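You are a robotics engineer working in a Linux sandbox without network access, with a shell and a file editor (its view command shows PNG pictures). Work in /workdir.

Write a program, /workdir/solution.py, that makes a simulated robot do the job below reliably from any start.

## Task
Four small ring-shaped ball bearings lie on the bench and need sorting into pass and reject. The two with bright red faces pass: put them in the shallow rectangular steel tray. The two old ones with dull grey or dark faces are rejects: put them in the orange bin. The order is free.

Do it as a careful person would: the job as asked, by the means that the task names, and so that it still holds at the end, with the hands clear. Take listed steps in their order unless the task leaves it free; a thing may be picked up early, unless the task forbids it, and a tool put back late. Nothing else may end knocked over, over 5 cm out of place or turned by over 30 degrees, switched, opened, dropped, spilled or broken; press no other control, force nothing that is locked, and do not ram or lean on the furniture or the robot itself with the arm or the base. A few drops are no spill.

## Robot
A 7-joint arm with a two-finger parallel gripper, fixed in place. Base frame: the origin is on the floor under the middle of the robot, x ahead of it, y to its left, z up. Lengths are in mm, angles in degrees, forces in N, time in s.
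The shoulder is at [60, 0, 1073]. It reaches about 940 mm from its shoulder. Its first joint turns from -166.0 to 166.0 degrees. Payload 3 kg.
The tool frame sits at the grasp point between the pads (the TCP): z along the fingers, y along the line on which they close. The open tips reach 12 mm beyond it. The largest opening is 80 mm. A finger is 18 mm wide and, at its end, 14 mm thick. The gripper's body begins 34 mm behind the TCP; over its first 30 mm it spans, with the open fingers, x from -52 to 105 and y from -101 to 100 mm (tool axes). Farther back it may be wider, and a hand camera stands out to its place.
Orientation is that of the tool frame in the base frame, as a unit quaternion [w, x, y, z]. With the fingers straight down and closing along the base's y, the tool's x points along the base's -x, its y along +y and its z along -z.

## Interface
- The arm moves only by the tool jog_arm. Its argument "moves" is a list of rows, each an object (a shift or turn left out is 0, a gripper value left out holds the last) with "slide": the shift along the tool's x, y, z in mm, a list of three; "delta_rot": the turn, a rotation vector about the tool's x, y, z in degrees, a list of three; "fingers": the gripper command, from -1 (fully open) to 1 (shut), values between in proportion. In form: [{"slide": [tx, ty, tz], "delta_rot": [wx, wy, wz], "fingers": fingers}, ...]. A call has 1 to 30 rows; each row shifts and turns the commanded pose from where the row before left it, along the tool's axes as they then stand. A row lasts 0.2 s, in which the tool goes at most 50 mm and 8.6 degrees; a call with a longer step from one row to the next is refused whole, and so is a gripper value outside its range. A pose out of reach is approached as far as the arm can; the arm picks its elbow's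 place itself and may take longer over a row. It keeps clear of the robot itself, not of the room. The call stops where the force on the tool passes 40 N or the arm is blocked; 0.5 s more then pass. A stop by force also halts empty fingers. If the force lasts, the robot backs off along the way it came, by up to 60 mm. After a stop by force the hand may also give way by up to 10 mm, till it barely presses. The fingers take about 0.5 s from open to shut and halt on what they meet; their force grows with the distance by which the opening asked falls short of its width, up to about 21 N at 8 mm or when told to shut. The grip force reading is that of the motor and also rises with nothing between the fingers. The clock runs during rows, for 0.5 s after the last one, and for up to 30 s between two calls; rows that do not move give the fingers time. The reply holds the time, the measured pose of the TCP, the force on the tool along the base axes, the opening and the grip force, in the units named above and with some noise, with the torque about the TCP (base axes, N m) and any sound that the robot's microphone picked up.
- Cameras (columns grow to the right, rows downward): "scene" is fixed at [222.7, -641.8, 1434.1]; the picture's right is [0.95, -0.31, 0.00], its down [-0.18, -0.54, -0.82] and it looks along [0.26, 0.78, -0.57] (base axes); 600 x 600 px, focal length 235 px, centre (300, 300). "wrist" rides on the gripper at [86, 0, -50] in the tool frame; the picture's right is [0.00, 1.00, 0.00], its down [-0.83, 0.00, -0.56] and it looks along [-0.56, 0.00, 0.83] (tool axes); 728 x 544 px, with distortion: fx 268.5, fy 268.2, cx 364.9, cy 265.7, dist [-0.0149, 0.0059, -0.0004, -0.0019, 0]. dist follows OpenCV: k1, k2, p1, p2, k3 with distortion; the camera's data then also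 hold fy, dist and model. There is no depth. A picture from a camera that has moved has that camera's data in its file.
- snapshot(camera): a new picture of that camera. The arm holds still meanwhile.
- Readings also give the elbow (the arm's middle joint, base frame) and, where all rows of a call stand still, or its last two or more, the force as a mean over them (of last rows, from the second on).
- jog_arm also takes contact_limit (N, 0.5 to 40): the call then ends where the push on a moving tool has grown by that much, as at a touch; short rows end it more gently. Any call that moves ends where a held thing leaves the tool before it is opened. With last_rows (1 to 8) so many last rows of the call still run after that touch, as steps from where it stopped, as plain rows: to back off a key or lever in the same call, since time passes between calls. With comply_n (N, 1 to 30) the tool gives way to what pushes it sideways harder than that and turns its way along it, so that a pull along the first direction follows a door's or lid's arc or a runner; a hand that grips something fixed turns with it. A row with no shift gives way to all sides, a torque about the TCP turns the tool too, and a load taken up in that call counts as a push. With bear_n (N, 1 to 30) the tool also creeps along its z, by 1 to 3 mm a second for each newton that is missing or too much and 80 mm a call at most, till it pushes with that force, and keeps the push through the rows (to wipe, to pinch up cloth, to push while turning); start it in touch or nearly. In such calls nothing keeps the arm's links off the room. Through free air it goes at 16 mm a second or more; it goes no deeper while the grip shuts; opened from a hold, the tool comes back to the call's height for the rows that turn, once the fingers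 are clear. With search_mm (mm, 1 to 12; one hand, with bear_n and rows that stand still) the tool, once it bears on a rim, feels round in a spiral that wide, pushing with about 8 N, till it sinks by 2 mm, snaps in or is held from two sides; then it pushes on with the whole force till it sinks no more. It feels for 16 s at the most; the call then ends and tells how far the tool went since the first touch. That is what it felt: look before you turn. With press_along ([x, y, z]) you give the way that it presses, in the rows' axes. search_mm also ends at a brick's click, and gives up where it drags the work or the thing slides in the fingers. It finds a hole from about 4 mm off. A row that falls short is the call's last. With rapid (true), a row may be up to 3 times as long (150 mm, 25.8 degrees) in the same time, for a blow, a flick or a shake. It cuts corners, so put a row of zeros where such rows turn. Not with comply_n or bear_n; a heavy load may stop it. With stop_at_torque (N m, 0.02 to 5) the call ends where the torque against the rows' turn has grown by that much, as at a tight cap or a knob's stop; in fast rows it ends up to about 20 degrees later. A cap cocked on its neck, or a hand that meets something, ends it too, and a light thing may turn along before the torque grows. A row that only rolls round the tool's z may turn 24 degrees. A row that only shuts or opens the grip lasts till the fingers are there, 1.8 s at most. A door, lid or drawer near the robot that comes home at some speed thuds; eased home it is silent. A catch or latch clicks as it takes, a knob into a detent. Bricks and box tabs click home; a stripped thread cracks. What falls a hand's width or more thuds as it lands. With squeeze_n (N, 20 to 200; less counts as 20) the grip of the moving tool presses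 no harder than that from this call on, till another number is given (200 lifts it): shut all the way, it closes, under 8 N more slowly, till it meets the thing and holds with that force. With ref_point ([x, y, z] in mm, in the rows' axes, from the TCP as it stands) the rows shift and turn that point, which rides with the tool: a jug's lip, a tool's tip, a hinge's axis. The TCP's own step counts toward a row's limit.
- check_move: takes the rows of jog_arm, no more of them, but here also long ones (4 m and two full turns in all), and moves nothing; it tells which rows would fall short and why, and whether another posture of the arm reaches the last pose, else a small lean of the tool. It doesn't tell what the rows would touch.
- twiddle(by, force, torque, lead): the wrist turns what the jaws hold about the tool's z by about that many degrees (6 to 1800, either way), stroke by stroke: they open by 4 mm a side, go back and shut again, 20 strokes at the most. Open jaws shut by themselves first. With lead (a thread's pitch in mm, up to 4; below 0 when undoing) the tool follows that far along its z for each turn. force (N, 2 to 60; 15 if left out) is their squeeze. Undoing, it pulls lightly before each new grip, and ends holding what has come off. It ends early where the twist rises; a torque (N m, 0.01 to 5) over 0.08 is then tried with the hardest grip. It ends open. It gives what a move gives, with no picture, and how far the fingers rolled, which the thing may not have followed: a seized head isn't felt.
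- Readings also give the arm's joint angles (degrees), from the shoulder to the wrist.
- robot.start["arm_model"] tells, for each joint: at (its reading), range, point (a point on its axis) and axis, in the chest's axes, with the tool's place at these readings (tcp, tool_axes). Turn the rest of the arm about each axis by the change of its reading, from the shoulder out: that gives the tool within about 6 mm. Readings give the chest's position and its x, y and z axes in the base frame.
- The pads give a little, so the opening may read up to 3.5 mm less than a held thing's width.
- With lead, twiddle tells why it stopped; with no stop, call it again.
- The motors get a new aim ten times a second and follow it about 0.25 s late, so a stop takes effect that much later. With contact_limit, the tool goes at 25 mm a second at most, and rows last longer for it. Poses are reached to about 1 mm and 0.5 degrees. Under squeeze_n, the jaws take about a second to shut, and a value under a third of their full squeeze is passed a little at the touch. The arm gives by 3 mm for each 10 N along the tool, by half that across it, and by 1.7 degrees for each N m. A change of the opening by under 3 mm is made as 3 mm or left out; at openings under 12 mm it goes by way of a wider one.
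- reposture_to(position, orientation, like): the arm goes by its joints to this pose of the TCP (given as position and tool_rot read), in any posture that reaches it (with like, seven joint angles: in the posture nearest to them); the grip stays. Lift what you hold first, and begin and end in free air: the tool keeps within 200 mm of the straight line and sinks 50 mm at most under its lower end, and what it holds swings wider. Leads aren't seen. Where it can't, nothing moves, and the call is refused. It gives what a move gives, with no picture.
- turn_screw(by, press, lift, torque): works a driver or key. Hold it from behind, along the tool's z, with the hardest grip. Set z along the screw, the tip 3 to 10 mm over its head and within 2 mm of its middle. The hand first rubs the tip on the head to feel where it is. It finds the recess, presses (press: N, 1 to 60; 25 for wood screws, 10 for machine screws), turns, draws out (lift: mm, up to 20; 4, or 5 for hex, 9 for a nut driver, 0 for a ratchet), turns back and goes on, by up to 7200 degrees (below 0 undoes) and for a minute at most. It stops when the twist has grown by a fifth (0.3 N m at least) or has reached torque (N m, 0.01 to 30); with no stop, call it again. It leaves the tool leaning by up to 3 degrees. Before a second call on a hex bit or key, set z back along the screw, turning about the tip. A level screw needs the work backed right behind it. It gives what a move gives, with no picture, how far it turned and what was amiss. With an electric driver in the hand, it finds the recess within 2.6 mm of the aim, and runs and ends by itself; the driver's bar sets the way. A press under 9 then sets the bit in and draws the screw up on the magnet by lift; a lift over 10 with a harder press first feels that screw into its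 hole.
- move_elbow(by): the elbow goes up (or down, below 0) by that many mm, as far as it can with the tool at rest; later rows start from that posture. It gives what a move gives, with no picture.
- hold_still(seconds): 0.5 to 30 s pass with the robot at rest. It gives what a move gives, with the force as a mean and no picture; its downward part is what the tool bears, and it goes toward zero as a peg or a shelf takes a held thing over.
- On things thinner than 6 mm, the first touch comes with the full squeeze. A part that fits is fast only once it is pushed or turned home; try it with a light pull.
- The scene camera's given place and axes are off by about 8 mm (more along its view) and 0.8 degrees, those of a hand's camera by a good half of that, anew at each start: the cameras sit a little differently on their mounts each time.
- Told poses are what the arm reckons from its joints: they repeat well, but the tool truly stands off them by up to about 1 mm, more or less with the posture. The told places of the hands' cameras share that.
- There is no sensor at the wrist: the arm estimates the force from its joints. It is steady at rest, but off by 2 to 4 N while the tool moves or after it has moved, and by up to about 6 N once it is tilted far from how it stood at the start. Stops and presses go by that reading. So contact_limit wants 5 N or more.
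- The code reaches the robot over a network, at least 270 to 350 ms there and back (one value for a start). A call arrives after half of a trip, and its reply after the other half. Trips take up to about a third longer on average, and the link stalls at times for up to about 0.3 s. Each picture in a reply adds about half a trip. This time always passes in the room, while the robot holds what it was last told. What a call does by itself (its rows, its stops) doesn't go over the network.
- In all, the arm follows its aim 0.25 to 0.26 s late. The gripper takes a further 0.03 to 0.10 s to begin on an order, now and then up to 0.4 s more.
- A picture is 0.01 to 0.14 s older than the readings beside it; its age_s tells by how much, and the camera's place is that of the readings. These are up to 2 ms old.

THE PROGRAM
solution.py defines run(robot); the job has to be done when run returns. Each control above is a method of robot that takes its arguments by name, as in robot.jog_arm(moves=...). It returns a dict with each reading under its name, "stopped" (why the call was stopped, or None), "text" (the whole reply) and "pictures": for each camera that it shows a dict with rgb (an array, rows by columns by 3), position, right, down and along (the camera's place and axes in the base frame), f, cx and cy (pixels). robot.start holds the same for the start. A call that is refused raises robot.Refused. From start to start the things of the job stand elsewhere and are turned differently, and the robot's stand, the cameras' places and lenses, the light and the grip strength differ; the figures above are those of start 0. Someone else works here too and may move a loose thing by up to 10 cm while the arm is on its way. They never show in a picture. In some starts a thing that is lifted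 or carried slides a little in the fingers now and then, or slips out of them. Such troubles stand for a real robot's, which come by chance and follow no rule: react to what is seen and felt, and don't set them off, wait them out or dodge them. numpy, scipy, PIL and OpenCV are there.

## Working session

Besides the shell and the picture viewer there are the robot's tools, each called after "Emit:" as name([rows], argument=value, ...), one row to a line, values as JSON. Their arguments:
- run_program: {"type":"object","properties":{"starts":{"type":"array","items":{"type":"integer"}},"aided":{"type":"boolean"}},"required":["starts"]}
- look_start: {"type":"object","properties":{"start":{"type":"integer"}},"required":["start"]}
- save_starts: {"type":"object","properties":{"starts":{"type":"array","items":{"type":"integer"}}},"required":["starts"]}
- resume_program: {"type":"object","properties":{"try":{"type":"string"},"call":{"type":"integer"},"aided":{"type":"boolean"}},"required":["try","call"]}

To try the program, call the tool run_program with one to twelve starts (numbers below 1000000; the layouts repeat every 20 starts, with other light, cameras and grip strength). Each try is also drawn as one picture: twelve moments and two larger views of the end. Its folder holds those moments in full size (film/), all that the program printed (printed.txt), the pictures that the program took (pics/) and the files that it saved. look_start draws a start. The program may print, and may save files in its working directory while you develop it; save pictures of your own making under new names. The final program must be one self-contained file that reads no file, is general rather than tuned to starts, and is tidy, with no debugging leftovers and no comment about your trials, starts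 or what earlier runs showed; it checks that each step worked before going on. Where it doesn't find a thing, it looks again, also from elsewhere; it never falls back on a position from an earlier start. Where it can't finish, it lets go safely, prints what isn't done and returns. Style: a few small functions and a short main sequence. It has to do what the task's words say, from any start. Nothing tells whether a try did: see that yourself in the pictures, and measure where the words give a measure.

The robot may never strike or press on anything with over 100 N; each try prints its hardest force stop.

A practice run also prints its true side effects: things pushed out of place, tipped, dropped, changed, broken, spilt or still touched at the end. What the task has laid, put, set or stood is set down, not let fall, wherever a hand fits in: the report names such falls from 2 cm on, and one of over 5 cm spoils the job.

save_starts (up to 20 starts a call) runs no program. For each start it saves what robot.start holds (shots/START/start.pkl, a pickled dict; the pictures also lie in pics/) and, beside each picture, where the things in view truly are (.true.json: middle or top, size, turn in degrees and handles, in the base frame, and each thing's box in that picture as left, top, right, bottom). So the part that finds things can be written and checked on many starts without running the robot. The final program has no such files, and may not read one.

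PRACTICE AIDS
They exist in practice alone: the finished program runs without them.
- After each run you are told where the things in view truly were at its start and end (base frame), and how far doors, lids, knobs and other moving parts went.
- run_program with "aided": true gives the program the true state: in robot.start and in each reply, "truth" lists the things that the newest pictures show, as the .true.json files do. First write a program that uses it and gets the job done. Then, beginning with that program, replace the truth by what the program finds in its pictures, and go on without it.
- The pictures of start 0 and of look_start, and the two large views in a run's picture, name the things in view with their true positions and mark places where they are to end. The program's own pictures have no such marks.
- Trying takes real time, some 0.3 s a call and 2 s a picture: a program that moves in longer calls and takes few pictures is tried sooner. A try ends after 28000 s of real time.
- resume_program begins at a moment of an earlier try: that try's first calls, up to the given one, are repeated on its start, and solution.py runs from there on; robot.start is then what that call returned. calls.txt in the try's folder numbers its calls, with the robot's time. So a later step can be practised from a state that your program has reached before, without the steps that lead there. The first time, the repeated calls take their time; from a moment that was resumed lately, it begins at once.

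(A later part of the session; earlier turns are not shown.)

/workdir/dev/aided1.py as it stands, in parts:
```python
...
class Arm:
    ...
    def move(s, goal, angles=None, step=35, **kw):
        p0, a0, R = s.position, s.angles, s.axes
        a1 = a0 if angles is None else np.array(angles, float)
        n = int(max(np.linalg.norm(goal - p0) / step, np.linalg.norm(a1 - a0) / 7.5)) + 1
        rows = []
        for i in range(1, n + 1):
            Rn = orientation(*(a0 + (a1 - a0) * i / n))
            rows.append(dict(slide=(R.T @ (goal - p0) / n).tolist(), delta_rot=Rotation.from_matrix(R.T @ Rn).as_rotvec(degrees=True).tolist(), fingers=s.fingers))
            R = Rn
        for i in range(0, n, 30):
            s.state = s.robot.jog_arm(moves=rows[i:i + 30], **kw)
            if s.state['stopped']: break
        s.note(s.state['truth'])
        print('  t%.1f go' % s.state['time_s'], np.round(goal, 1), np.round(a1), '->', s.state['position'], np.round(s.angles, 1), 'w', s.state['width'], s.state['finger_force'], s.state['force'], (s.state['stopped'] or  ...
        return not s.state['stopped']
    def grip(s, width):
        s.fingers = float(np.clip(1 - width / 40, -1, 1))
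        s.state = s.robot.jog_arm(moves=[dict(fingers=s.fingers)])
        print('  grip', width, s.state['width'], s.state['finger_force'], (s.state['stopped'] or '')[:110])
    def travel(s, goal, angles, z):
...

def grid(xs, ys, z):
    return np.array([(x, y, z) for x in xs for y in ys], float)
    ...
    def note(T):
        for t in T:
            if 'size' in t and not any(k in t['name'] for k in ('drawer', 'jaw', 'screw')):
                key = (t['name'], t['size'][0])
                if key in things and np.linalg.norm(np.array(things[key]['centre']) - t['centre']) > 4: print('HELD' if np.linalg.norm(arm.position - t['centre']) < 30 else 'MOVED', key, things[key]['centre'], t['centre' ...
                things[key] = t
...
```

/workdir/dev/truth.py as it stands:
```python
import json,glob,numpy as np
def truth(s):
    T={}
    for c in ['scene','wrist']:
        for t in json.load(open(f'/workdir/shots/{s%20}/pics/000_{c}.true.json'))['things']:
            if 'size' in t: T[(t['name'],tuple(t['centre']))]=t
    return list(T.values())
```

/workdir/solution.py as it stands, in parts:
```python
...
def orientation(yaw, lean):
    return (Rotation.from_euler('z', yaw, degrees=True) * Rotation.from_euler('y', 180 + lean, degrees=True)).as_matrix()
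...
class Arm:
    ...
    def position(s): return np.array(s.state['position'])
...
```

```bash
cd /workdir; for s in 1 2 3 5 6 8 12 16; do echo "--- $s"; python3 - $s <<'EOF'
import sys,re
L=open(f'runs/004_start{sys.argv[1]}/printed.txt').read().split('\n')
prev=None;n=0
for i,l in enumerate(L):
    if l.startswith('MOVED') and not re.search(r'890.0\] \d rel',l):
        print(L[i-1][:120]);print('   ',l[:170]);print(L[i+1][:150])
    if l.startswith('HELD'):
        k=l.split(')')[0]; z=float(l.split()[-1].strip(']') or l.split()[-2])
        if prev and prev[0]==k and abs(z-prev[1])>2: print('SLID',l[:150]); print(L[i+1][:150])
        prev=(k,z)
    if 'stopped' in l and 'changed by as much' not in l: print('STOP',l[:250])
    if l.startswith('LOST'):
        n+=1
        if n<2: print('LOST',L[i-1][:200])
EOF
done
```

```text
--- 1
  t22.1 go [183.7 695.8 984. ] [110.  10.] -> [183.6, 696.3, 984.1] [109.8  10.1] w 56.0 0.1 [-1.0, -0.6, 0.6] 
    MOVED ('red-sealed bearing', 40.0) [184.0, 695.0, 886.0] [128.0, 654.0, 886.0] 0 rel [15.1 66.  31.4]
  t23.9 go [183.7 695.8 914. ] [110.  10.] -> [183.5, 695.4, 914.0] [109.7   9.9] w 56.0 0.0 [-1.4, -0.1, 1.2] 
LOST   t30.6 go [183.7 695.8 954. ] [110.  10.] -> [183.3, 696.3, 954.0] [109.6  10.1] w 0.0 23.9 [-0.2, 0.2, -0.3] 
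--- 2
  t74.2 go [298.7 546.6 984. ] [66. 20.] -> [299.0, 546.7, 983.9] [66.4 20. ] w 61.9 0.1 [0.1, -1.8, 0.7] 
    MOVED ('red-sealed bearing', 46.0) [298.0, 545.0, 886.0] [362.0, 496.0, 887.0] 0 rel [ 10.6 -78.7  32.6]
  t76.1 go [298.7 546.6 914. ] [66. 20.] -> [298.1, 546.7, 913.6] [66.5 19.9] w 61.9 0.0 [1.2, -1.6, 1.0] 
  t76.1 go [298.7 546.6 914. ] [66. 20.] -> [298.1, 546.7, 913.6] [66.5 19.9] w 61.9 0.0 [1.2, -1.6, 1.0] 
    MOVED ('red-sealed bearing', 46.0) [362.0, 496.0, 887.0] [372.0, 488.0, 886.0] 0 rel [ 19.8 -90.2  16.3]
  t79.2 go [298.7 546.6 888. ] [66. 20.] -> [299.0, 546.2, 894.6] [66.5 20.1] w 61.9 0.1 [1.5, -0.9, 0.5] stopped in row 11: the force on the tool cha
LOST   t82.9 go [298.7 546.6 954. ] [66. 20.] -> [298.2, 546.3, 953.9] [66.5 20.1] w 0.0 27.3 [1.6, -0.5, 0.7] 
--- 3
  t24.9 go [128. 602. 984.] [84.  0.] -> [128.0, 601.8, 984.3] [83.5  0.1] w 56.1 0.1 [-0.7, 0.6, 2.6] 
    MOVED ('red-sealed bearing', 40.0) [128.0, 602.0, 886.0] [209.0, 581.0, 886.0] 0 rel [ 11.7 -83.   28.9]
  t26.9 go [128. 602. 914.] [84.  0.] -> [127.9, 602.1, 915.1] [83.5  0.2] w 56.1 0.1 [0.6, 0.1, 0.9] 
  t26.9 go [128. 602. 914.] [84.  0.] -> [127.9, 602.1, 915.1] [83.5  0.2] w 56.1 0.1 [0.6, 0.1, 0.9] 
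    MOVED ('red-sealed bearing', 40.0) [209.0, 581.0, 886.0] [224.0, 577.0, 886.0] 0 rel [ 13.8 -98.1   6.1]
  t30.0 go [128. 602. 888.] [84.  0.] -> [128.1, 601.8, 892.3] [83.5  0.2] w 56.1 0.0 [-0.6, -0.4, 3.0] stopped in row 11: the force on the tool chang
LOST   t33.9 go [128. 602. 954.] [84.  0.] -> [128.1, 601.1, 954.1] [84.  0.] w 0.0 22.3 [0.2, -0.2, -0.4] 
--- 5
  t78.8 go [ 614.7  182.3 1010. ] [-1. 20.] -> [614.7, 182.4, 1010.1] [-1.3 20. ] w 44.7 26.5 [2.1, 0.0, -1.2] 
    MOVED ('red-sealed bearing', 46.0) [613.0, 182.0, 1000.0] [466.0, 487.0, 886.0] 0 rel [-30.  -12.1 125.6]
  t83.4 go [ 415.7  544.1 1015.3] [162.  20.] -> [447.2, 489.0, 1014.3] [136.3  20.1] w 0.0 20.6 [2.1, 0.2, 1.5] stopped in row 19: the held thing lef
STOP   t83.4 go [ 415.7  544.1 1015.3] [162.  20.] -> [447.2, 489.0, 1014.3] [136.3  20.1] w 0.0 20.6 [2.1, 0.2, 1.5] stopped in row 19: the held thing left the tool; the commanded pose is now the measured one
LOST   t85.2 go [ 478.7  640.4 1015.3] [162.  20.] -> [479.4, 640.2, 1015.1] [161.5  20. ] w 0.0 19.9 [0.5, -0.4, 0.8] 
STOP   t110.1 go [467.1 488.3 954. ] [50. 20.] -> [466.8, 489.1, 954.1] [50.3 20. ] w 0.0 18.8 [1.6, 0.1, -0.4] stopped in row 2: the held thing left the tool; the commanded pose is now the measured one
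SLID HELD ('old bearing', 51.0) [538.0, 331.0, 1000.0] [625.0, -47.0, 1068.0] 0 rel [ 0.2 -0.2 14.2]
  t210.5 go [ 625.3  -46.6 1081.8] [24.  0.] -> [625.2, -46.7, 1082.2] [23.8  0.3] w 48.7 25.6 [1.7, 0.8, -1.1] 
--- 6
  t116.4 go [297. 701. 984.] [51.  0.] -> [296.5, 701.4, 984.0] [50.9 -0.1] w 63.4 0.1 [-0.9, 1.8, -0.9] 
    MOVED ('old bearing', 47.0) [297.0, 701.0, 887.0] [358.0, 723.0, 887.0] 0 rel [-55.3 -33.4  27.1]
  t118.3 go [297. 701. 914.] [51.  0.] -> [297.3, 700.5, 913.8] [51.5 -0.2] w 63.4 0.0 [0.3, -0.3, 0.5] 
LOST   t125.4 go [297. 701. 954.] [51.  0.] -> [296.5, 700.0, 953.6] [50.9 -0.3] w 0.0 20.0 [-1.1, 0.7, -1.0] 
  t135.2 go [358. 723. 984.] [68.  0.] -> [358.1, 722.4, 985.4] [67.4  0.2] w 62.8 0.0 [-1.3, 0.3, -0.9] 
    MOVED ('ribbed pulley', 60.0) [449.0, 774.0, 1017.0] [452.0, 777.0, 1017.0] 0 rel [ -86.3  -72.2 -101.7]
  t137.2 go [358. 723. 914.] [68.  0.] -> [353.9, 725.0, 913.7] [67.8 -0.6] w 62.8 0.1 [-6.8, -0.6, 1.6] 
  t147.7 go [ 329.   646.3 1140. ] [ 67. -14.] -> [329.8, 646.3, 1140.0] [ 67.3 -13.5] w 79.7 0.1 [-1.9, 0.2, -1.4] 
    MOVED ('shaft nut', 17.0) [449.0, 774.0, 1026.0] [453.0, 777.0, 1026.0] 0 rel [-136.8  -63.6  149.9]
== take ('old bearing', 47.0) [358.0, 723.0, 887.0] 0
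--- 8
LOST   t129.9 go [192.8 868.8 954. ] [241.  30.] -> [193.2, 869.2, 954.2] [241.   29.8] w 0.0 24.4 [1.8, 2.0, -2.8] 
STOP   t257.4 go [192.8 868.8 914. ] [241.  30.] -> [192.9, 869.7, 932.4] [241.4  30.6] w 63.0 0.1 [1.4, -2.6, 1.6] stopped in row 2: the force on the tool passed its limit at 40 N (the readings are from after the stop); the c
--- 12
  t26.2 go [722.1 158.1 984. ] [ 3. 25.] -> [722.3, 157.9, 984.4] [ 3.2 25.3] w 56.0 0.1 [2.3, 0.7, -0.4] 
    MOVED ('red-sealed bearing', 40.0) [720.0, 158.0, 886.0] [740.0, 97.0, 886.0] 0 rel [-23.9 -62.5  18.7]
  t28.0 go [722.1 158.1 914. ] [ 3. 25.] -> [722.7, 158.5, 913.3] [ 3.2 25. ] w 56.0 0.1 [0.9, 0.8, 1.7] 
  t28.0 go [722.1 158.1 914. ] [ 3. 25.] -> [722.7, 158.5, 913.3] [ 3.2 25. ] w 56.0 0.1 [0.9, 0.8, 1.7] 
    MOVED ('red-sealed bearing', 40.0) [740.0, 97.0, 886.0] [746.0, 78.0, 886.0] 0 rel [-20.1 -81.8   0.4]
  t31.1 go [722.1 158.1 888. ] [ 3. 25.] -> [722.4, 158.4, 894.6] [ 3.9 24.5] w 55.9 0.1 [0.4, -0.6, 1.0] stopped in row 11: the force on the tool cha
LOST   t34.8 go [722.1 158.1 954. ] [ 3. 25.] -> [722.5, 157.7, 953.5] [ 3.4 24.8] w 0.0 15.2 [0.0, 2.0, -0.4] 
--- 16
```

```bash
cd /workdir; python3 - <<'EOF'
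import glob,cv2,numpy as np
def pick(s,idx):
    f=sorted(glob.glob(f'runs/004_start{s}/pics/*_wrist.png')); return [cv2.imread(f[i]) for i in idx]
a=pick(6,[-3,-4]);b=pick(8,[-3,-4]);c=pick(12,[-3,-4])
cv2.imwrite('dev/v.png',np.vstack([np.hstack(a),np.hstack(b),np.hstack(c)]))
EOF
```

```text
(no output)
```

View /workdir/dev/v.png

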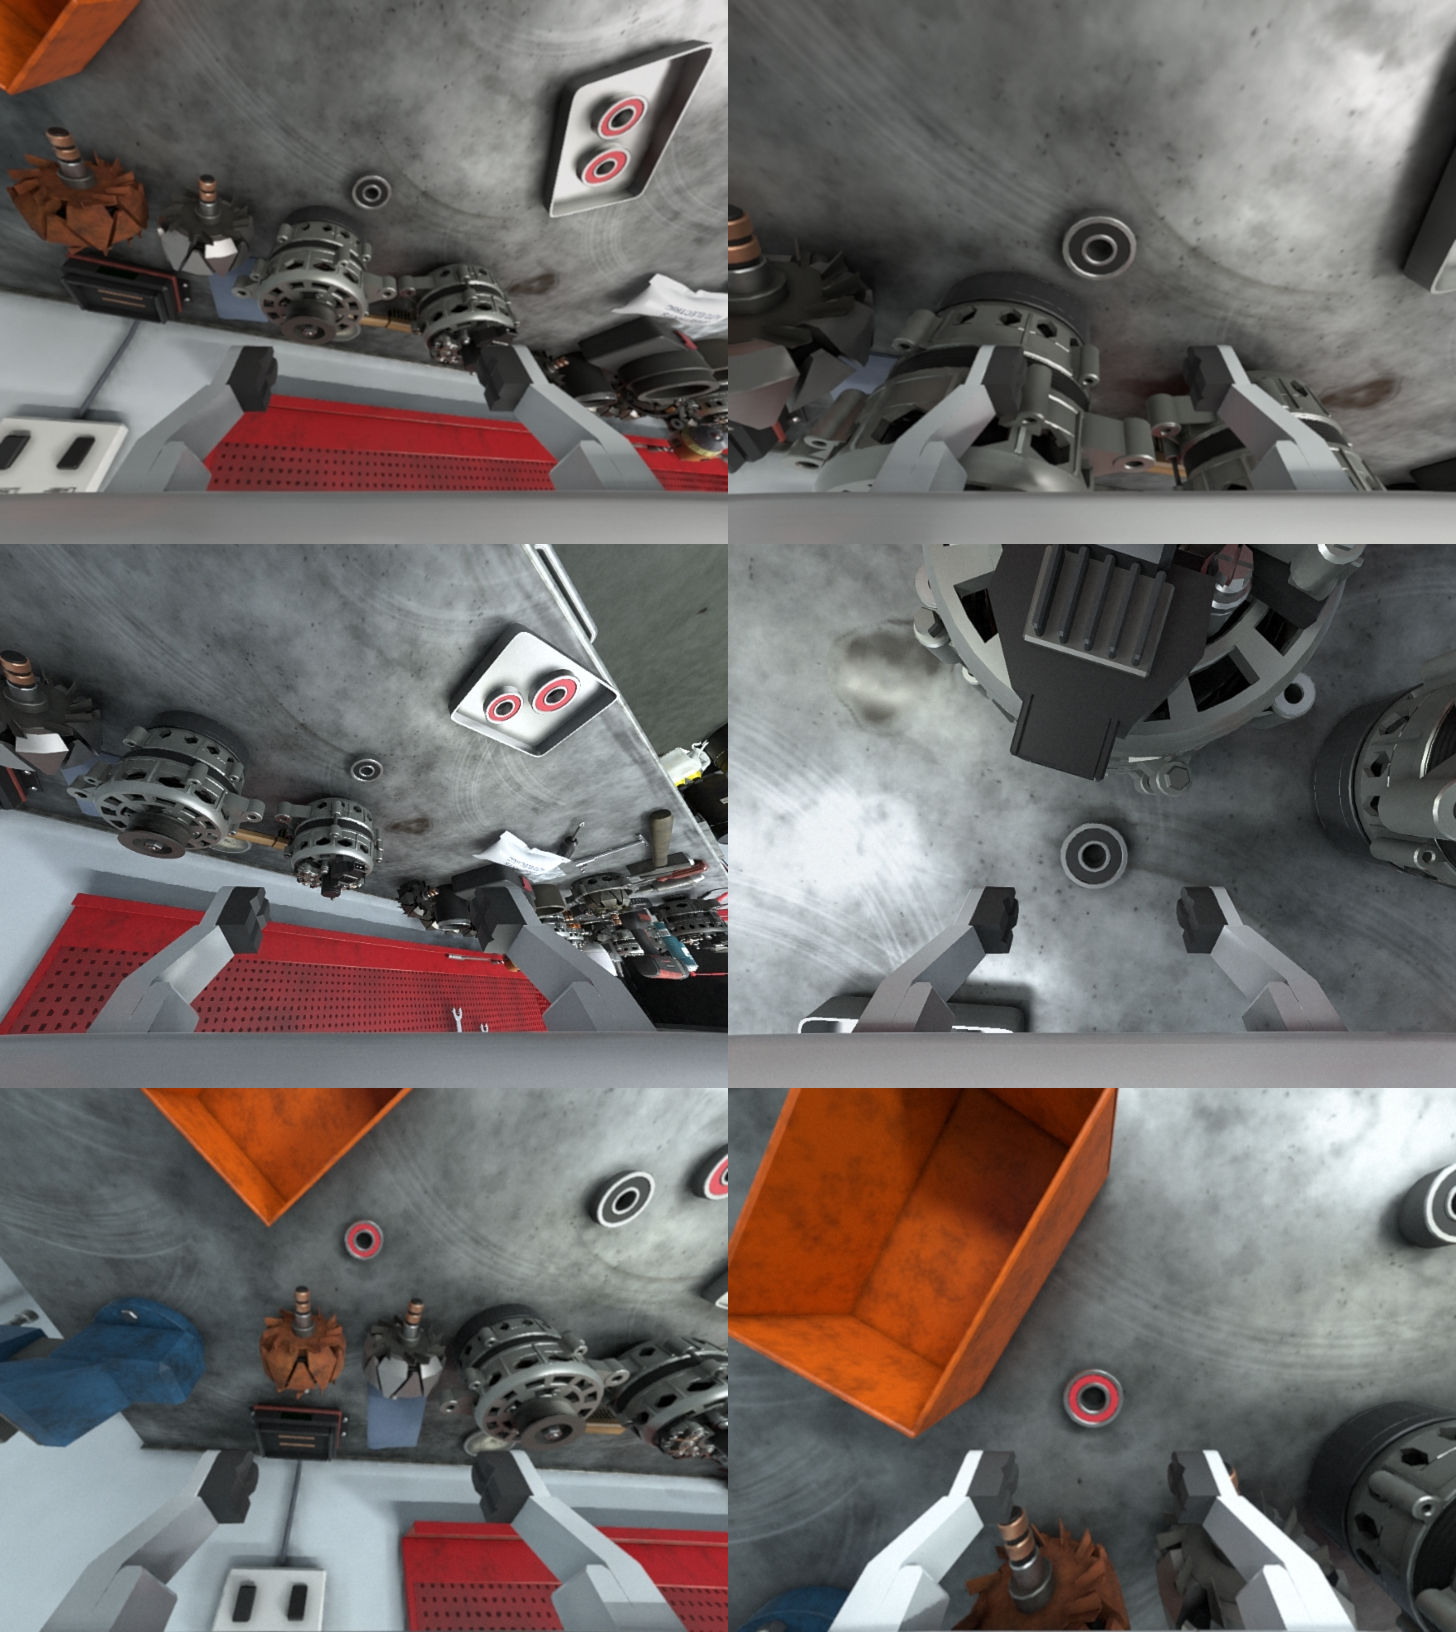

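```bash
cd /workdir; python3 - <<'EOF'
s=open('dev/aided1.py').read()
head=s[:s.index('def grid(')].replace("        s.note(s.state['truth'])\n","").replace("        print('  t%.1f go'","        if 0: print('  t%.1f go'").replace("        print('  grip'","        if 0: print('  grip'")
open('dev/head.py','w').write(head)
open('solution.py','w').write(head+'''
import pickle
def run(robot):
    arm = Arm(robot)
    cam = robot.start['pictures']['scene']
    out = []
    c = cam['position'] + 380 * cam['along']
    goal = c - [0, 0, 90]
    arm.move(np.array([500, 0, 1250.]), [0, 0])
    d = c - cam['position']; base = np.degrees(np.arctan2(d[1], d[0]))
    arm.grip(60)
    for yaw, lean in ((base - 180, 35), (base - 90, 0), (base, -35), (base - 180, 0)):
        arm.move(goal, [yaw, lean])
        p = robot.snapshot(camera='scene')['pictures']['scene']
        out.append((arm.position, arm.axes, p))
    pickle.dump(out, open('hand.pkl', 'wb'))
    arm.move(np.array([500, 0, 1250.]), [0, 0])
''')
EOF
```

```text
(no output)
```

Emit:
run_program(starts=[16], aided=true)

```text
start 16: the program ran to its end; ended at 27 s after 11 calls; force stops 0; side effects: none; picture: runs/005_start16/film.png
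truly, at the start (base frame, mm): red-sealed bearing middle [530.0, 375.0, 886.0], turned -22.0 degrees; steel parts tray middle [468.0, 592.0, 891.0], turned -2.0 degrees; red-sealed bearing middle [502.0, 248.0, 886.0], turned 68.0 degrees; old bearing middle [613.0, 199.0, 887.0], turned 165.0 degrees; orange parts bin middle [569.0, 55.0, 915.0], turned -148.0 degrees; old bearing middle [459.0, 384.0, 887.0], turned 178.0 degrees; rusty rotor middle [763.0, 20.0, 929.0], turned -90.0 degrees; bright rotor middle [763.0, 140.0, 929.0], turned -90.0 degrees; ribbed pulley middle [765.0, 280.0, 1017.0], turned -70.0 degrees; upper right drawer middle [541.0, 52.0, 736.0], slid to 0.0 (shut 0.0, open 320.0)
truly, at the end (base frame, mm): red-sealed bearing middle [530.0, 375.0, 886.0], turned -22.0 degrees; steel parts tray middle [468.0, 592.0, 891.0], turned -2.0 degrees; red-sealed bearing middle [502.0, 248.0, 886.0], turned 68.0 degrees; old bearing middle [613.0, 199.0, 887.0], turned 165.0 degrees; orange parts bin middle [569.0, 55.0, 915.0], turned -148.0 degrees; old bearing middle [459.0, 384.0, 887.0], turned 178.0 degrees; rusty rotor middle [763.0, 20.0, 929.0], turned -90.0 degrees; bright rotor middle [763.0, 140.0, 929.0], turned -90.0 degrees; shaft nut middle [765.0, 280.0, 1026.0], turned -70.0 degrees
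truly, parts that move: upper right drawer slides from 0 (shut) to 320 (open) mm: 0 at the start, 0 to 0 on the way, 0 at the end
```

```bash
cd /workdir; cat > dev/showhand.py <<'EOF'
import pickle,numpy as np,cv2
O=pickle.load(open('runs/005_start16/hand.pkl','rb'))
tiles=[]
for k,(p,R,c) in enumerate(O):
    print(k,np.round(R.T@(c['position']-p)))
    v=R.T@(c['position']-p); side=abs(v[1])>abs(v[0])
    a,z=np.meshgrid(np.arange(-150,150,.5),np.arange(-260,40,.5))
    P=np.stack([a,0*a,z],-1) if side else np.stack([0*a,a,z],-1)
    W=P@R.T+p-c['position']
    u=c['f']*(W@c['right'])/(W@c['along'])+c['cx']; w=c['f']*(W@c['down'])/(W@c['along'])+c['cy']
    im=cv2.remap(c['rgb'][:,:,::-1].copy(),u.astype('f4'),w.astype('f4'),cv2.INTER_CUBIC)
    for g in range(-150,151,50):
        cv2.line(im,((g+150)*2,0),((g+150)*2,600),(0,255,0),1); cv2.putText(im,str(g),((g+150)*2+2,595),0,.4,(0,255,255))
    for g in range(-250,1,50):
        cv2.line(im,(0,(g+260)*2),(600,(g+260)*2),(0,255,0),1); cv2.putText(im,str(g),(2,(g+260)*2-2),0,.4,(0,255,255))
    tiles.append(im)
cv2.imwrite('dev/v.png',np.vstack([np.hstack(tiles[:2]),np.hstack(tiles[2:])]))
EOF
python3 dev/showhand.py
```

```text
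0 [-100.   -0. -422.]
1 [   0. -327. -285.]
2 [ 101.   -0. -422.]
3 [-325.    2. -287.]
```

View /workdir/dev/v.png

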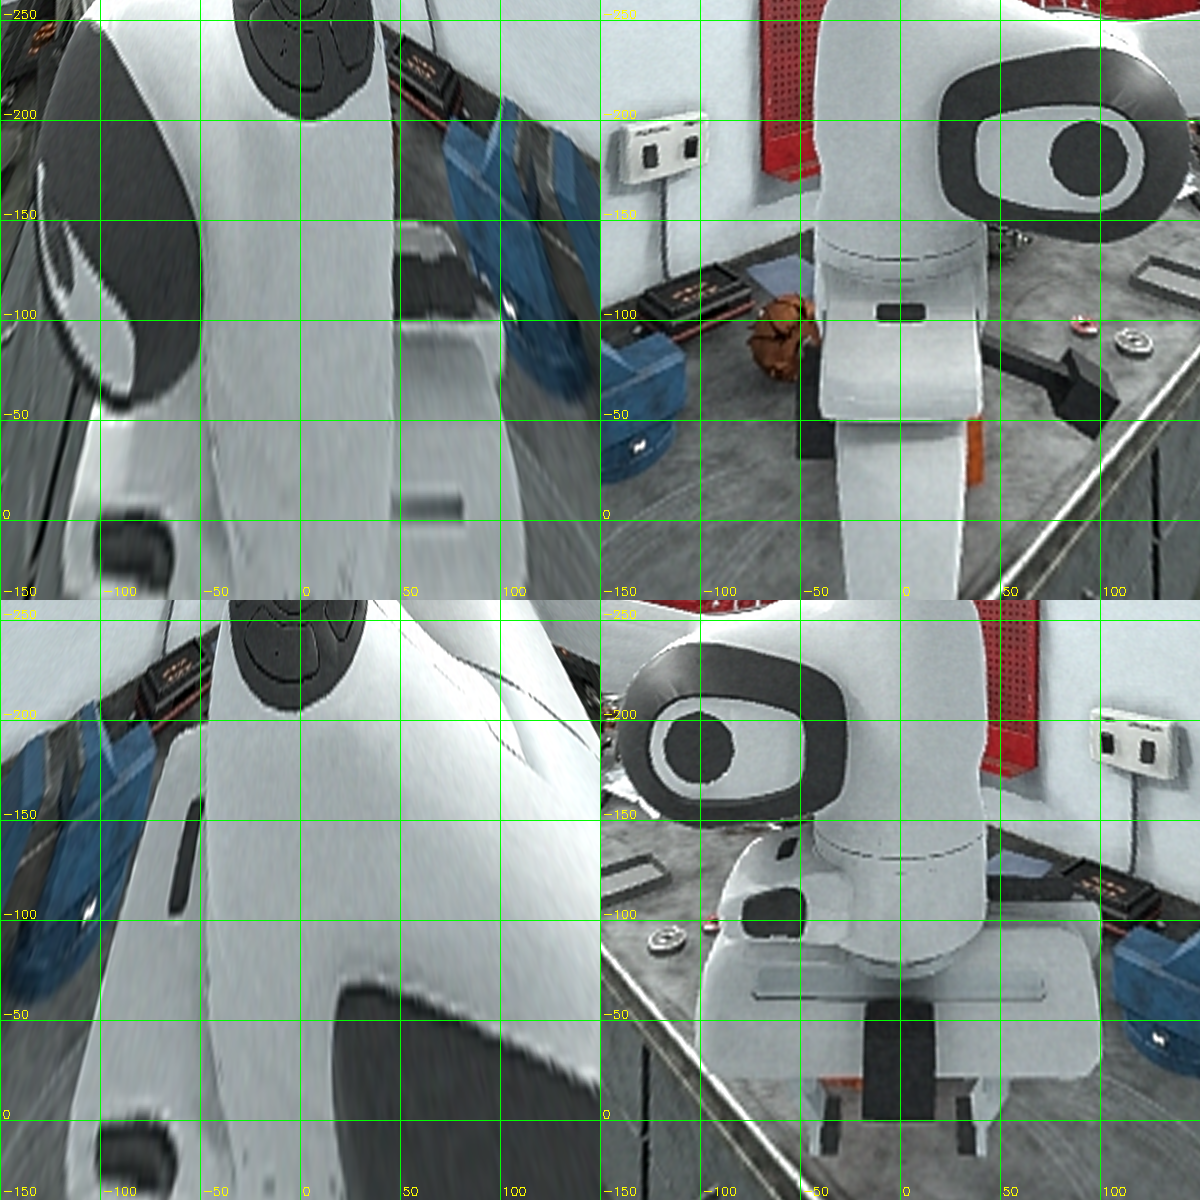

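```bash
cd /workdir; cp dev/head.py solution.py; cat >> solution.py <<'EOF'
import pickle
def go(arm, p, R, step=35, **kw):
    R0 = arm.axes; p0 = arm.position
    rv = Rotation.from_matrix(R0.T @ R).as_rotvec(degrees=True)
    n = int(max(1, np.ceil(np.linalg.norm(p - p0) / step), np.ceil(np.linalg.norm(rv) / 8)))
    rows = [dict(slide=((R0 @ Rotation.from_rotvec(rv * i / n, degrees=True).as_matrix()).T @ (p - p0) / n).tolist(), delta_rot=(rv / n).tolist(), fingers=arm.fingers) for i in range(n)]
    for i in range(0, n, 30):
        arm.state = arm.robot.jog_arm(moves=rows[i:i + 30], **kw)
        if arm.state['stopped']: break
def run(robot):
    arm = Arm(robot)
    cam = robot.start['pictures']['scene']
    out = []
    c = cam['position'] + 400 * cam['along']
    arm.move(np.array([500, 0, 1250.]), [0, 0])
    v = cam['along']; dn = cam['down']; rt = cam['right']
    arm.grip(60)
    for x in (-v, rt, v, -rt):
        R = np.c_[x, np.cross(dn, x), dn]
        go(arm, c + 70 * dn, R)
        p = robot.snapshot(camera='scene')['pictures']['scene']
        out.append((arm.position, arm.axes, p))
        go(arm, np.array([450, -100, 1250.]), orientation(0, 0))
    pickle.dump(out, open('hand.pkl', 'wb'))
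    res = []
    P = np.array([600., -120, 0])
    for yaw, leans in ((0, (0, -15, -20, -25, -30, -35, -40, -50)), (170, (20, 25, 30, 35, 40, 45, 50))):
        arm.move(P + [0, 0, 1100], [yaw, 0])
        for lean in leans:
            arm.move(P + [0, 0, 1000], [yaw, lean])
            arm.move(P + [0, 0, 935], [yaw, lean])
            arm.move(P + [0, 0, 885], [yaw, lean], step=2.5, contact_limit=6)
            res.append((lean, round(arm.position[2] - 880, 1)))
    print(res)
    arm.move(P + [0, 0, 1100], [170, 0])
EOF
```

```text
(no output)
```

Emit:
run_program(starts=[16], aided=true)

```text
start 16: the program ran to its end; ended at 151 s after 62 calls; force stops 1, the hardest at 40 N; side effects: none; picture: runs/006_start16/film.png
truly, at the start (base frame, mm): red-sealed bearing middle [530.0, 375.0, 886.0], turned -22.0 degrees; steel parts tray middle [468.0, 592.0, 891.0], turned -2.0 degrees; red-sealed bearing middle [502.0, 248.0, 886.0], turned 68.0 degrees; old bearing middle [613.0, 199.0, 887.0], turned 165.0 degrees; orange parts bin middle [569.0, 55.0, 915.0], turned -148.0 degrees; old bearing middle [459.0, 384.0, 887.0], turned 178.0 degrees; rusty rotor middle [763.0, 20.0, 929.0], turned -90.0 degrees; bright rotor middle [763.0, 140.0, 929.0], turned -90.0 degrees; ribbed pulley middle [765.0, 280.0, 1017.0], turned -70.0 degrees; upper right drawer middle [541.0, 52.0, 736.0], slid to 0.0 (shut 0.0, open 320.0)
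truly, at the end (base frame, mm): red-sealed bearing middle [530.0, 375.0, 886.0], turned -22.0 degrees; steel parts tray middle [468.0, 592.0, 891.0], turned -2.0 degrees; red-sealed bearing middle [502.0, 248.0, 886.0], turned 68.0 degrees; old bearing middle [613.0, 199.0, 887.0], turned 165.0 degrees; orange parts bin middle [568.0, 58.0, 915.0], turned -149.0 degrees; old bearing middle [459.0, 384.0, 887.0], turned 178.0 degrees; rusty rotor middle [763.0, 20.0, 929.0], turned -90.0 degrees; vice jaw middle [810.0, -278.0, 958.0], slid to 30.0 (shut 0.0, open 90.0); bright rotor middle [763.0, 140.0, 929.0], turned -90.0 degrees; vice handle middle [810.0, -366.0, 942.0], turned to 2160.0 degrees (shut 0.0, open 6480.0); upper right drawer middle [541.0, 52.0, 736.0], slid to 0.0 (shut 0.0, open 320.0); ribbed pulley middle [765.0, 280.0, 1017.0], turned -70.0 degrees
truly, parts that move: upper right drawer slides from 0 (shut) to 320 (open) mm: 0 at the start, 0 to 0 on the way, 0 at the end; vice jaw slides from 0 (shut) to 90 (open) mm: 30 at the start, 30 to 30 on the way, 30 at the end; vice handle turns from 0 (shut) to 6480 (open) degrees: 2160 at the start, 2160 to 2160 on the way, 2160 at the end; lower right drawer slides from 0 (shut) to 320 (open) mm: 0 at the start, 0 to 0 on the way, 0 at the end
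[(0, np.float64(11.9)), (-15, np.float64(13.8)), (-20, np.float64(14.1)), (-25, np.float64(15.3)), (-30, np.float64(14.7)), (-35, np.float64(14.8)), (-40, np.float64(22.6)), (-50, np.float64(41.3)), (20, np.float64(14.2)), (25, np.float64(14.5)), (30, np.float64(15.0)), (35, np.float64(14.7)), (40, np.float64(23.2)), (45, np.float64(25.1)), (50, np.float64(62.3))]
```

```bash
cd /workdir; sed -i 's/005_start16/006_start16/' dev/showhand.py; python3 dev/showhand.py
```

```text
0 [401.   1. -72.]
1 [ -4. 400. -71.]
2 [-400.    2.  -72.]
3 [  -1. -400.  -73.]
```

View /workdir/dev/v.png

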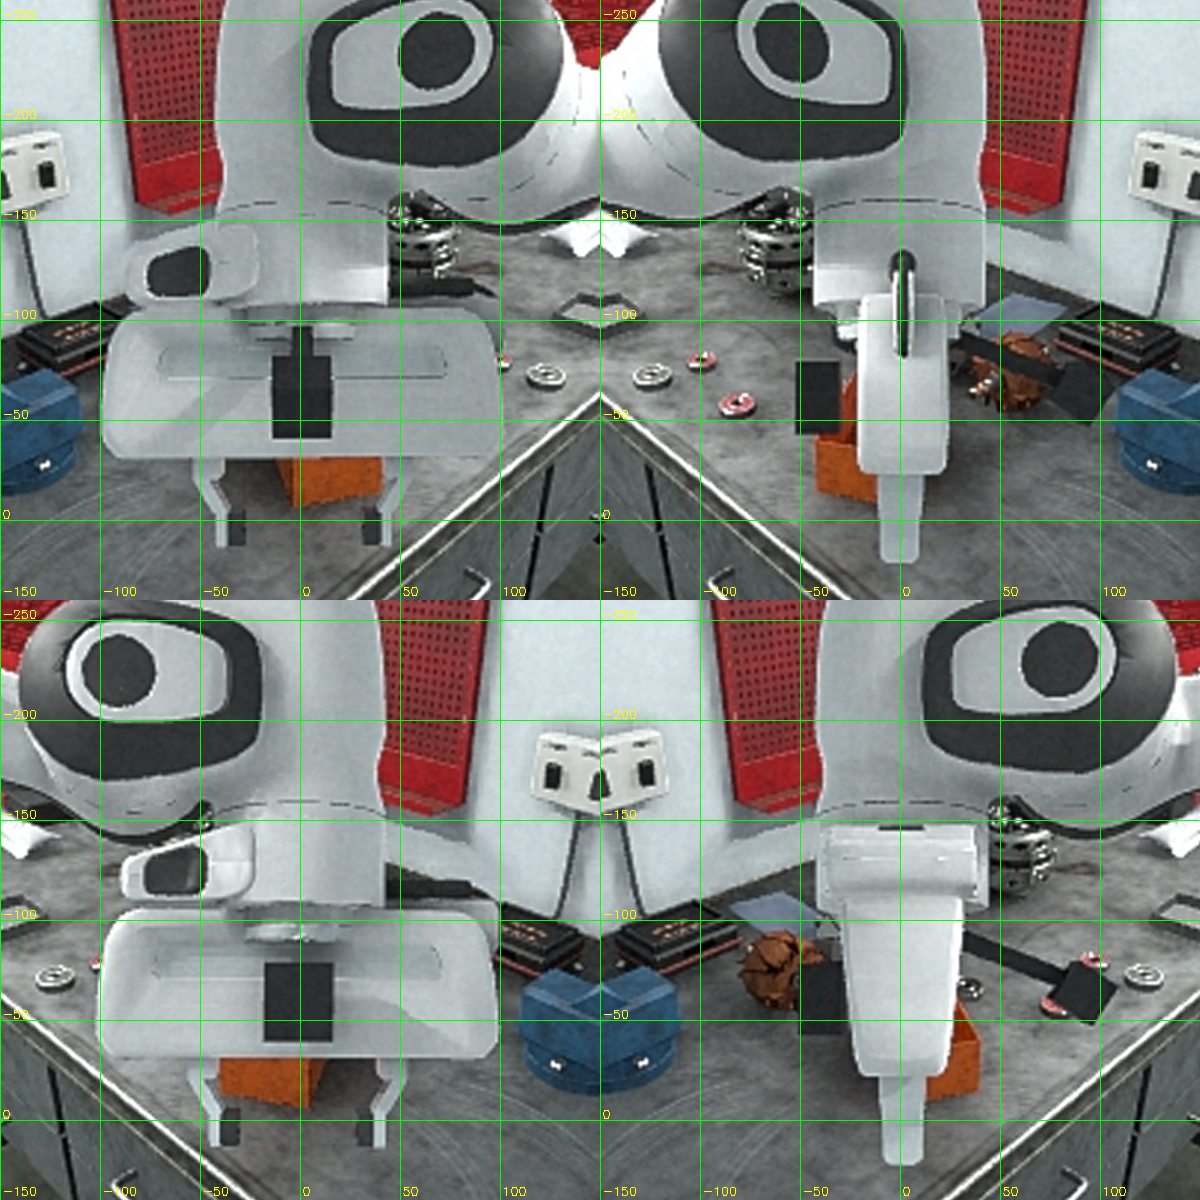

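```bash
cd /workdir; cat > dev/data.py <<'EOF'
import glob,json,cv2,numpy as np
def load(f):
    d=json.load(open(f[:-4]+'.json'))
    for k in ('position','right','down','along','dist'): d[k]=np.array(d[k])
    d['rgb']=cv2.imread(f)[:,:,::-1].copy(); d['file']=f
    return d
def pics(run): return [load(f) for f in sorted(glob.glob(run+'/pics/*_wrist.png'))]
EOF
cat > dev/st.py <<'EOF'
import sys; sys.path.insert(0,'dev')
from data import *
import time
ROWS=325
def prep(p):
    K=np.array([[p['f'],0,p['cx']],[0,p['fy'],p['cy']],[0,0,1]])
    return cv2.undistort(p['rgb'],K,p['dist'])[:ROWS],K,np.c_[p['right'],p['down'],p['along']],p['position']
def stereo(a,b):
    A,B=prep(a),prep(b); K=A[1]
    x=B[3]-A[3]; base=np.linalg.norm(x); x/=base
    y=np.cross(A[2][:,2],x); y/=np.linalg.norm(y); R=np.c_[x,y,np.cross(x,y)]
    g=[cv2.warpPerspective(cv2.cvtColor(v[0],cv2.COLOR_RGB2GRAY),K@R.T@v[2]@np.linalg.inv(K),(728,ROWS)) for v in (A,B)]
    m=cv2.StereoSGBM_create(0,96,5,P1=200,P2=1600,disp12MaxDiff=1,uniquenessRatio=12,speckleWindowSize=120,speckleRange=1,mode=cv2.STEREO_SGBM_MODE_HH)
    d=m.compute(*g)/16.
    v,u=np.nonzero(d>3)
    P=(np.c_[u,v,np.ones(len(u))]@np.linalg.inv(K).T*(K[0,0]*base/d[v,u])[:,None])@R.T+A[3]
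    Z=np.full(d.shape,np.nan); Z[v,u]=P[:,2]
    return P,Z,A[0]
if __name__=='__main__':
    rows=[]
    for s,i in ((6,0),(6,4),(8,6),(12,2),(16,4)):
        p=pics(f'runs/004_start{s}')
        t=time.time(); P,Z,im=stereo(p[i],p[i+1])
        h,e=np.histogram(P[:,2],np.arange(300,1200,4)); k=h.argmax()
        print(s,time.time()-t,e[k]+2,np.percentile(P[abs(P[:,2]-e[k]-2)<15,2],[10,50,90]))
        c=cv2.applyColorMap(np.clip((np.nan_to_num(Z)-860)*1.4,0,255).astype('u1'),cv2.COLORMAP_TURBO); c[np.isnan(Z)]=0
        rows.append(np.hstack([im[:,:,::-1],c]))
    cv2.imwrite('dev/v.png',np.vstack(rows))
EOF
python3 dev/st.py
```

```text
6 0.10369563102722168 886 [880.82465296 887.91437408 893.94435582]
6 0.09155726432800293 874 [871.61080027 875.11922482 880.94768547]
8 0.08229351043701172 874 [870.38632287 874.1867695  879.82307111]
12 0.08860635757446289 886 [880.1649167  884.68859044 890.92536186]
16 0.09028506278991699 882 [875.02121057 880.89461387 889.48512658]
```

View /workdir/dev/v.png

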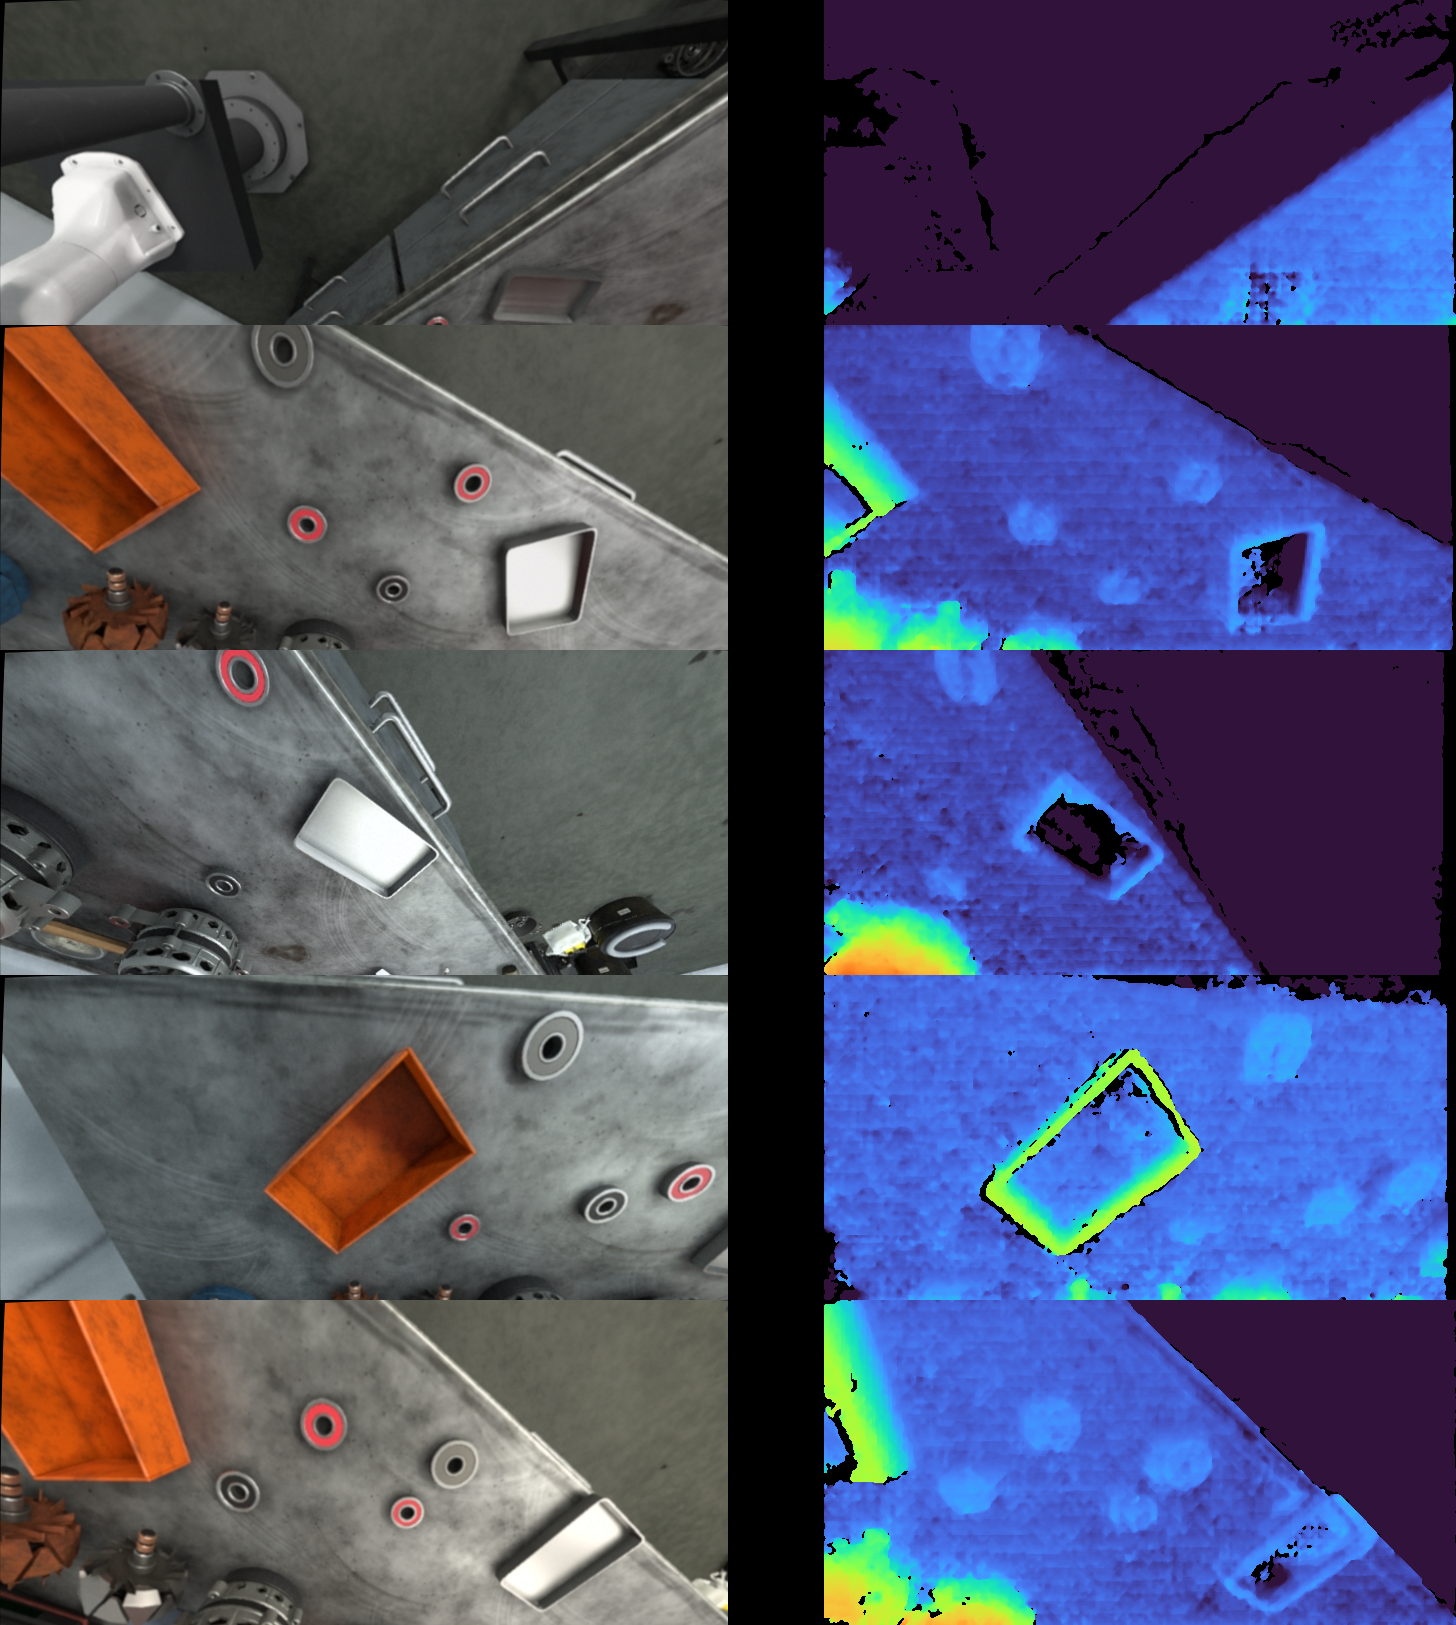

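```bash
cd /workdir; cat > dev/rg.py <<'EOF'
import sys; sys.path.insert(0,'dev')
from data import *
from st import prep
from truth import truth
import time
def top(v,z,org,n,sc=1.):
    im,K,R,C=v
    H=K@R.T@np.c_[[sc,0,0],[0,sc,0],np.r_[org,z]-C]
    w=lambda a:cv2.warpPerspective(a,H,(n,n),flags=cv2.INTER_LINEAR|cv2.WARP_INVERSE_MAP)
    return w(im.astype('f4')),w(np.ones(im.shape[:2],'f4'))
def score(rgb):
    g=np.log(rgb[...,1]+20)
    gx,gy=cv2.Sobel(g,-1,1,0),cv2.Sobel(g,-1,0,1)
    m=np.hypot(gx,gy)+0.3
    gx,gy=gx/np.sqrt(m),gy/np.sqrt(m)
    y,x=np.mgrid[-27:28,-27:28].astype('f4'); r=np.hypot(x,y)+1e-6
    num=0;tot=0
    for k in range(5,27):
        w=np.clip(1-abs(r-k),0,1); w/=w.sum()
        num+=(cv2.filter2D(gx,-1,w*x/r)+cv2.filter2D(gy,-1,w*y/r))**2
        tot+=w
    return num/(cv2.filter2D(gx*gx+gy*gy,-1,tot)+0.2)
if __name__=='__main__':
    tiles=[]
    for s in (1,2,3,5,6,8,12,16):
        P=pics(f'runs/004_start{s}')
        B=[t for t in truth(s) if 'bearing' in t['name']]
        for i in (0,2,4,6):
            v=prep(P[i]); C=v[3]; a=v[2][:,2]
            org=C[:2]+a[:2]/np.linalg.norm(a[:2])*120-400
            t=time.time(); im,mask=top(v,893.5,org,800); S=score(im)*(cv2.erode(mask,np.ones((41,41)))>.99)
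            pk=np.argwhere((S==cv2.dilate(S,np.ones((31,31))))&(S>.12))
            o=[]
            for y,x in sorted(pk,key=lambda q:-S[q[0],q[1]])[:7]:
                d=[np.linalg.norm(org+[x,y]-b['centre'][:2]) for b in B]; k=np.argmin(d)
                o.append('%s%.2f'%('%d:'%B[k]['size'][0] if d[k]<15 else 'X',S[y,x]))
                if (d[k]<15 and i==4) or (d[k]>=15 and S[y,x]>.2): tiles.append(top(v,893.5,org+[x,y]-40,160,.5)[0][:,:,::-1].astype('u1'))
            print(s,i,'%.2fs'%(time.time()-t),*o)
    tiles+= [tiles[0]*0]*(-len(tiles)%9)
    cv2.imwrite('dev/v.png',np.vstack([np.hstack(tiles[i:i+9]) for i in range(0,len(tiles),9)]))
EOF
python3 dev/rg.py
```

```text
1 0 1.09s 47:0.82 51:0.71 46:0.62 40:0.56 X0.52 X0.46 X0.34
1 2 1.10s 47:0.78 51:0.78 40:0.73 46:0.69 X0.37 X0.36 X0.32
1 4 1.06s 40:0.76 47:0.76 46:0.72 51:0.71 X0.36 X0.33 X0.33
1 6 1.07s 40:0.69 X0.51 X0.49 X0.48 X0.48 X0.46 X0.42
2 0 1.06s 47:0.86 46:0.81 51:0.79 40:0.74 X0.63 X0.60 X0.49
2 2 1.10s 47:0.83 51:0.83 40:0.81 46:0.74 X0.31 X0.30 X0.28
2 4 1.14s 47:0.82 51:0.79 40:0.77 46:0.69 X0.41 X0.31 X0.31
2 6 1.10s X0.54 X0.53 X0.53 X0.51 X0.44 X0.44 X0.43
3 0 1.13s 51:0.80 X0.49 X0.37 X0.37 X0.37 X0.36 X0.33
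3 2 1.11s 51:0.73 47:0.72 46:0.71 X0.40 X0.31 X0.28 X0.27
3 4 1.12s 40:0.80 47:0.79 46:0.75 51:0.67 X0.40 X0.31 X0.28
3 6 1.14s 47:0.75 X0.57 X0.51 X0.50 X0.43 X0.42 X0.40
5 0 1.16s 46:0.86 51:0.84 47:0.82 40:0.72 X0.60 X0.56 X0.45
5 2 1.17s 46:0.84 X0.49 X0.47 X0.40 X0.37 X0.32 X0.30
5 4 1.16s 51:0.79 47:0.77 40:0.76 46:0.75 X0.49 X0.35 X0.34
5 6 1.24s X0.57 X0.53 X0.53 X0.46 X0.42 X0.41 X0.40
6 0 1.19s X0.38 X0.38 X0.35 X0.35 X0.35 X0.35 X0.34
6 2 1.21s 46:0.83 47:0.81 X0.50 X0.46 X0.35 X0.35 X0.34
6 4 1.24s 47:0.85 46:0.80 40:0.77 X0.41 X0.40 X0.36 X0.34
6 6 1.24s 47:0.79 X0.75 X0.64 X0.60 X0.58 X0.58 X0.49
8 0 1.22s 46:0.75 40:0.72 47:0.68 X0.44 X0.32 X0.30 X0.30
8 2 1.22s 46:0.76 51:0.74 X0.47 X0.39 X0.31 X0.28 X0.26
8 4 1.22s 47:0.81 40:0.78 46:0.76 X0.36 X0.35 X0.34 X0.34
8 6 1.22s 47:0.74 X0.66 X0.53 X0.51 X0.47 X0.46 X0.40
12 0 1.23s 51:0.79 47:0.68 46:0.56 X0.47 X0.41 X0.38 X0.37
12 2 1.22s 51:0.85 47:0.84 40:0.76 46:0.74 X0.40 X0.38 X0.31
12 4 1.23s 46:0.88 47:0.85 40:0.76 X0.45 X0.41 X0.41 X0.39
12 6 1.24s X0.77 47:0.75 46:0.74 X0.60 X0.55 X0.53 X0.48
16 0 1.24s 46:0.87 47:0.83 51:0.82 40:0.78 X0.37 X0.36 X0.35
16 2 1.28s 46:0.88 47:0.88 40:0.80 X0.53 X0.51 X0.44 X0.41
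16 4 1.25s 51:0.90 40:0.82 47:0.82 46:0.82 X0.44 X0.43 X0.41
16 6 1.26s X0.65 X0.58 X0.56 X0.46 X0.46 X0.41 X0.40
```

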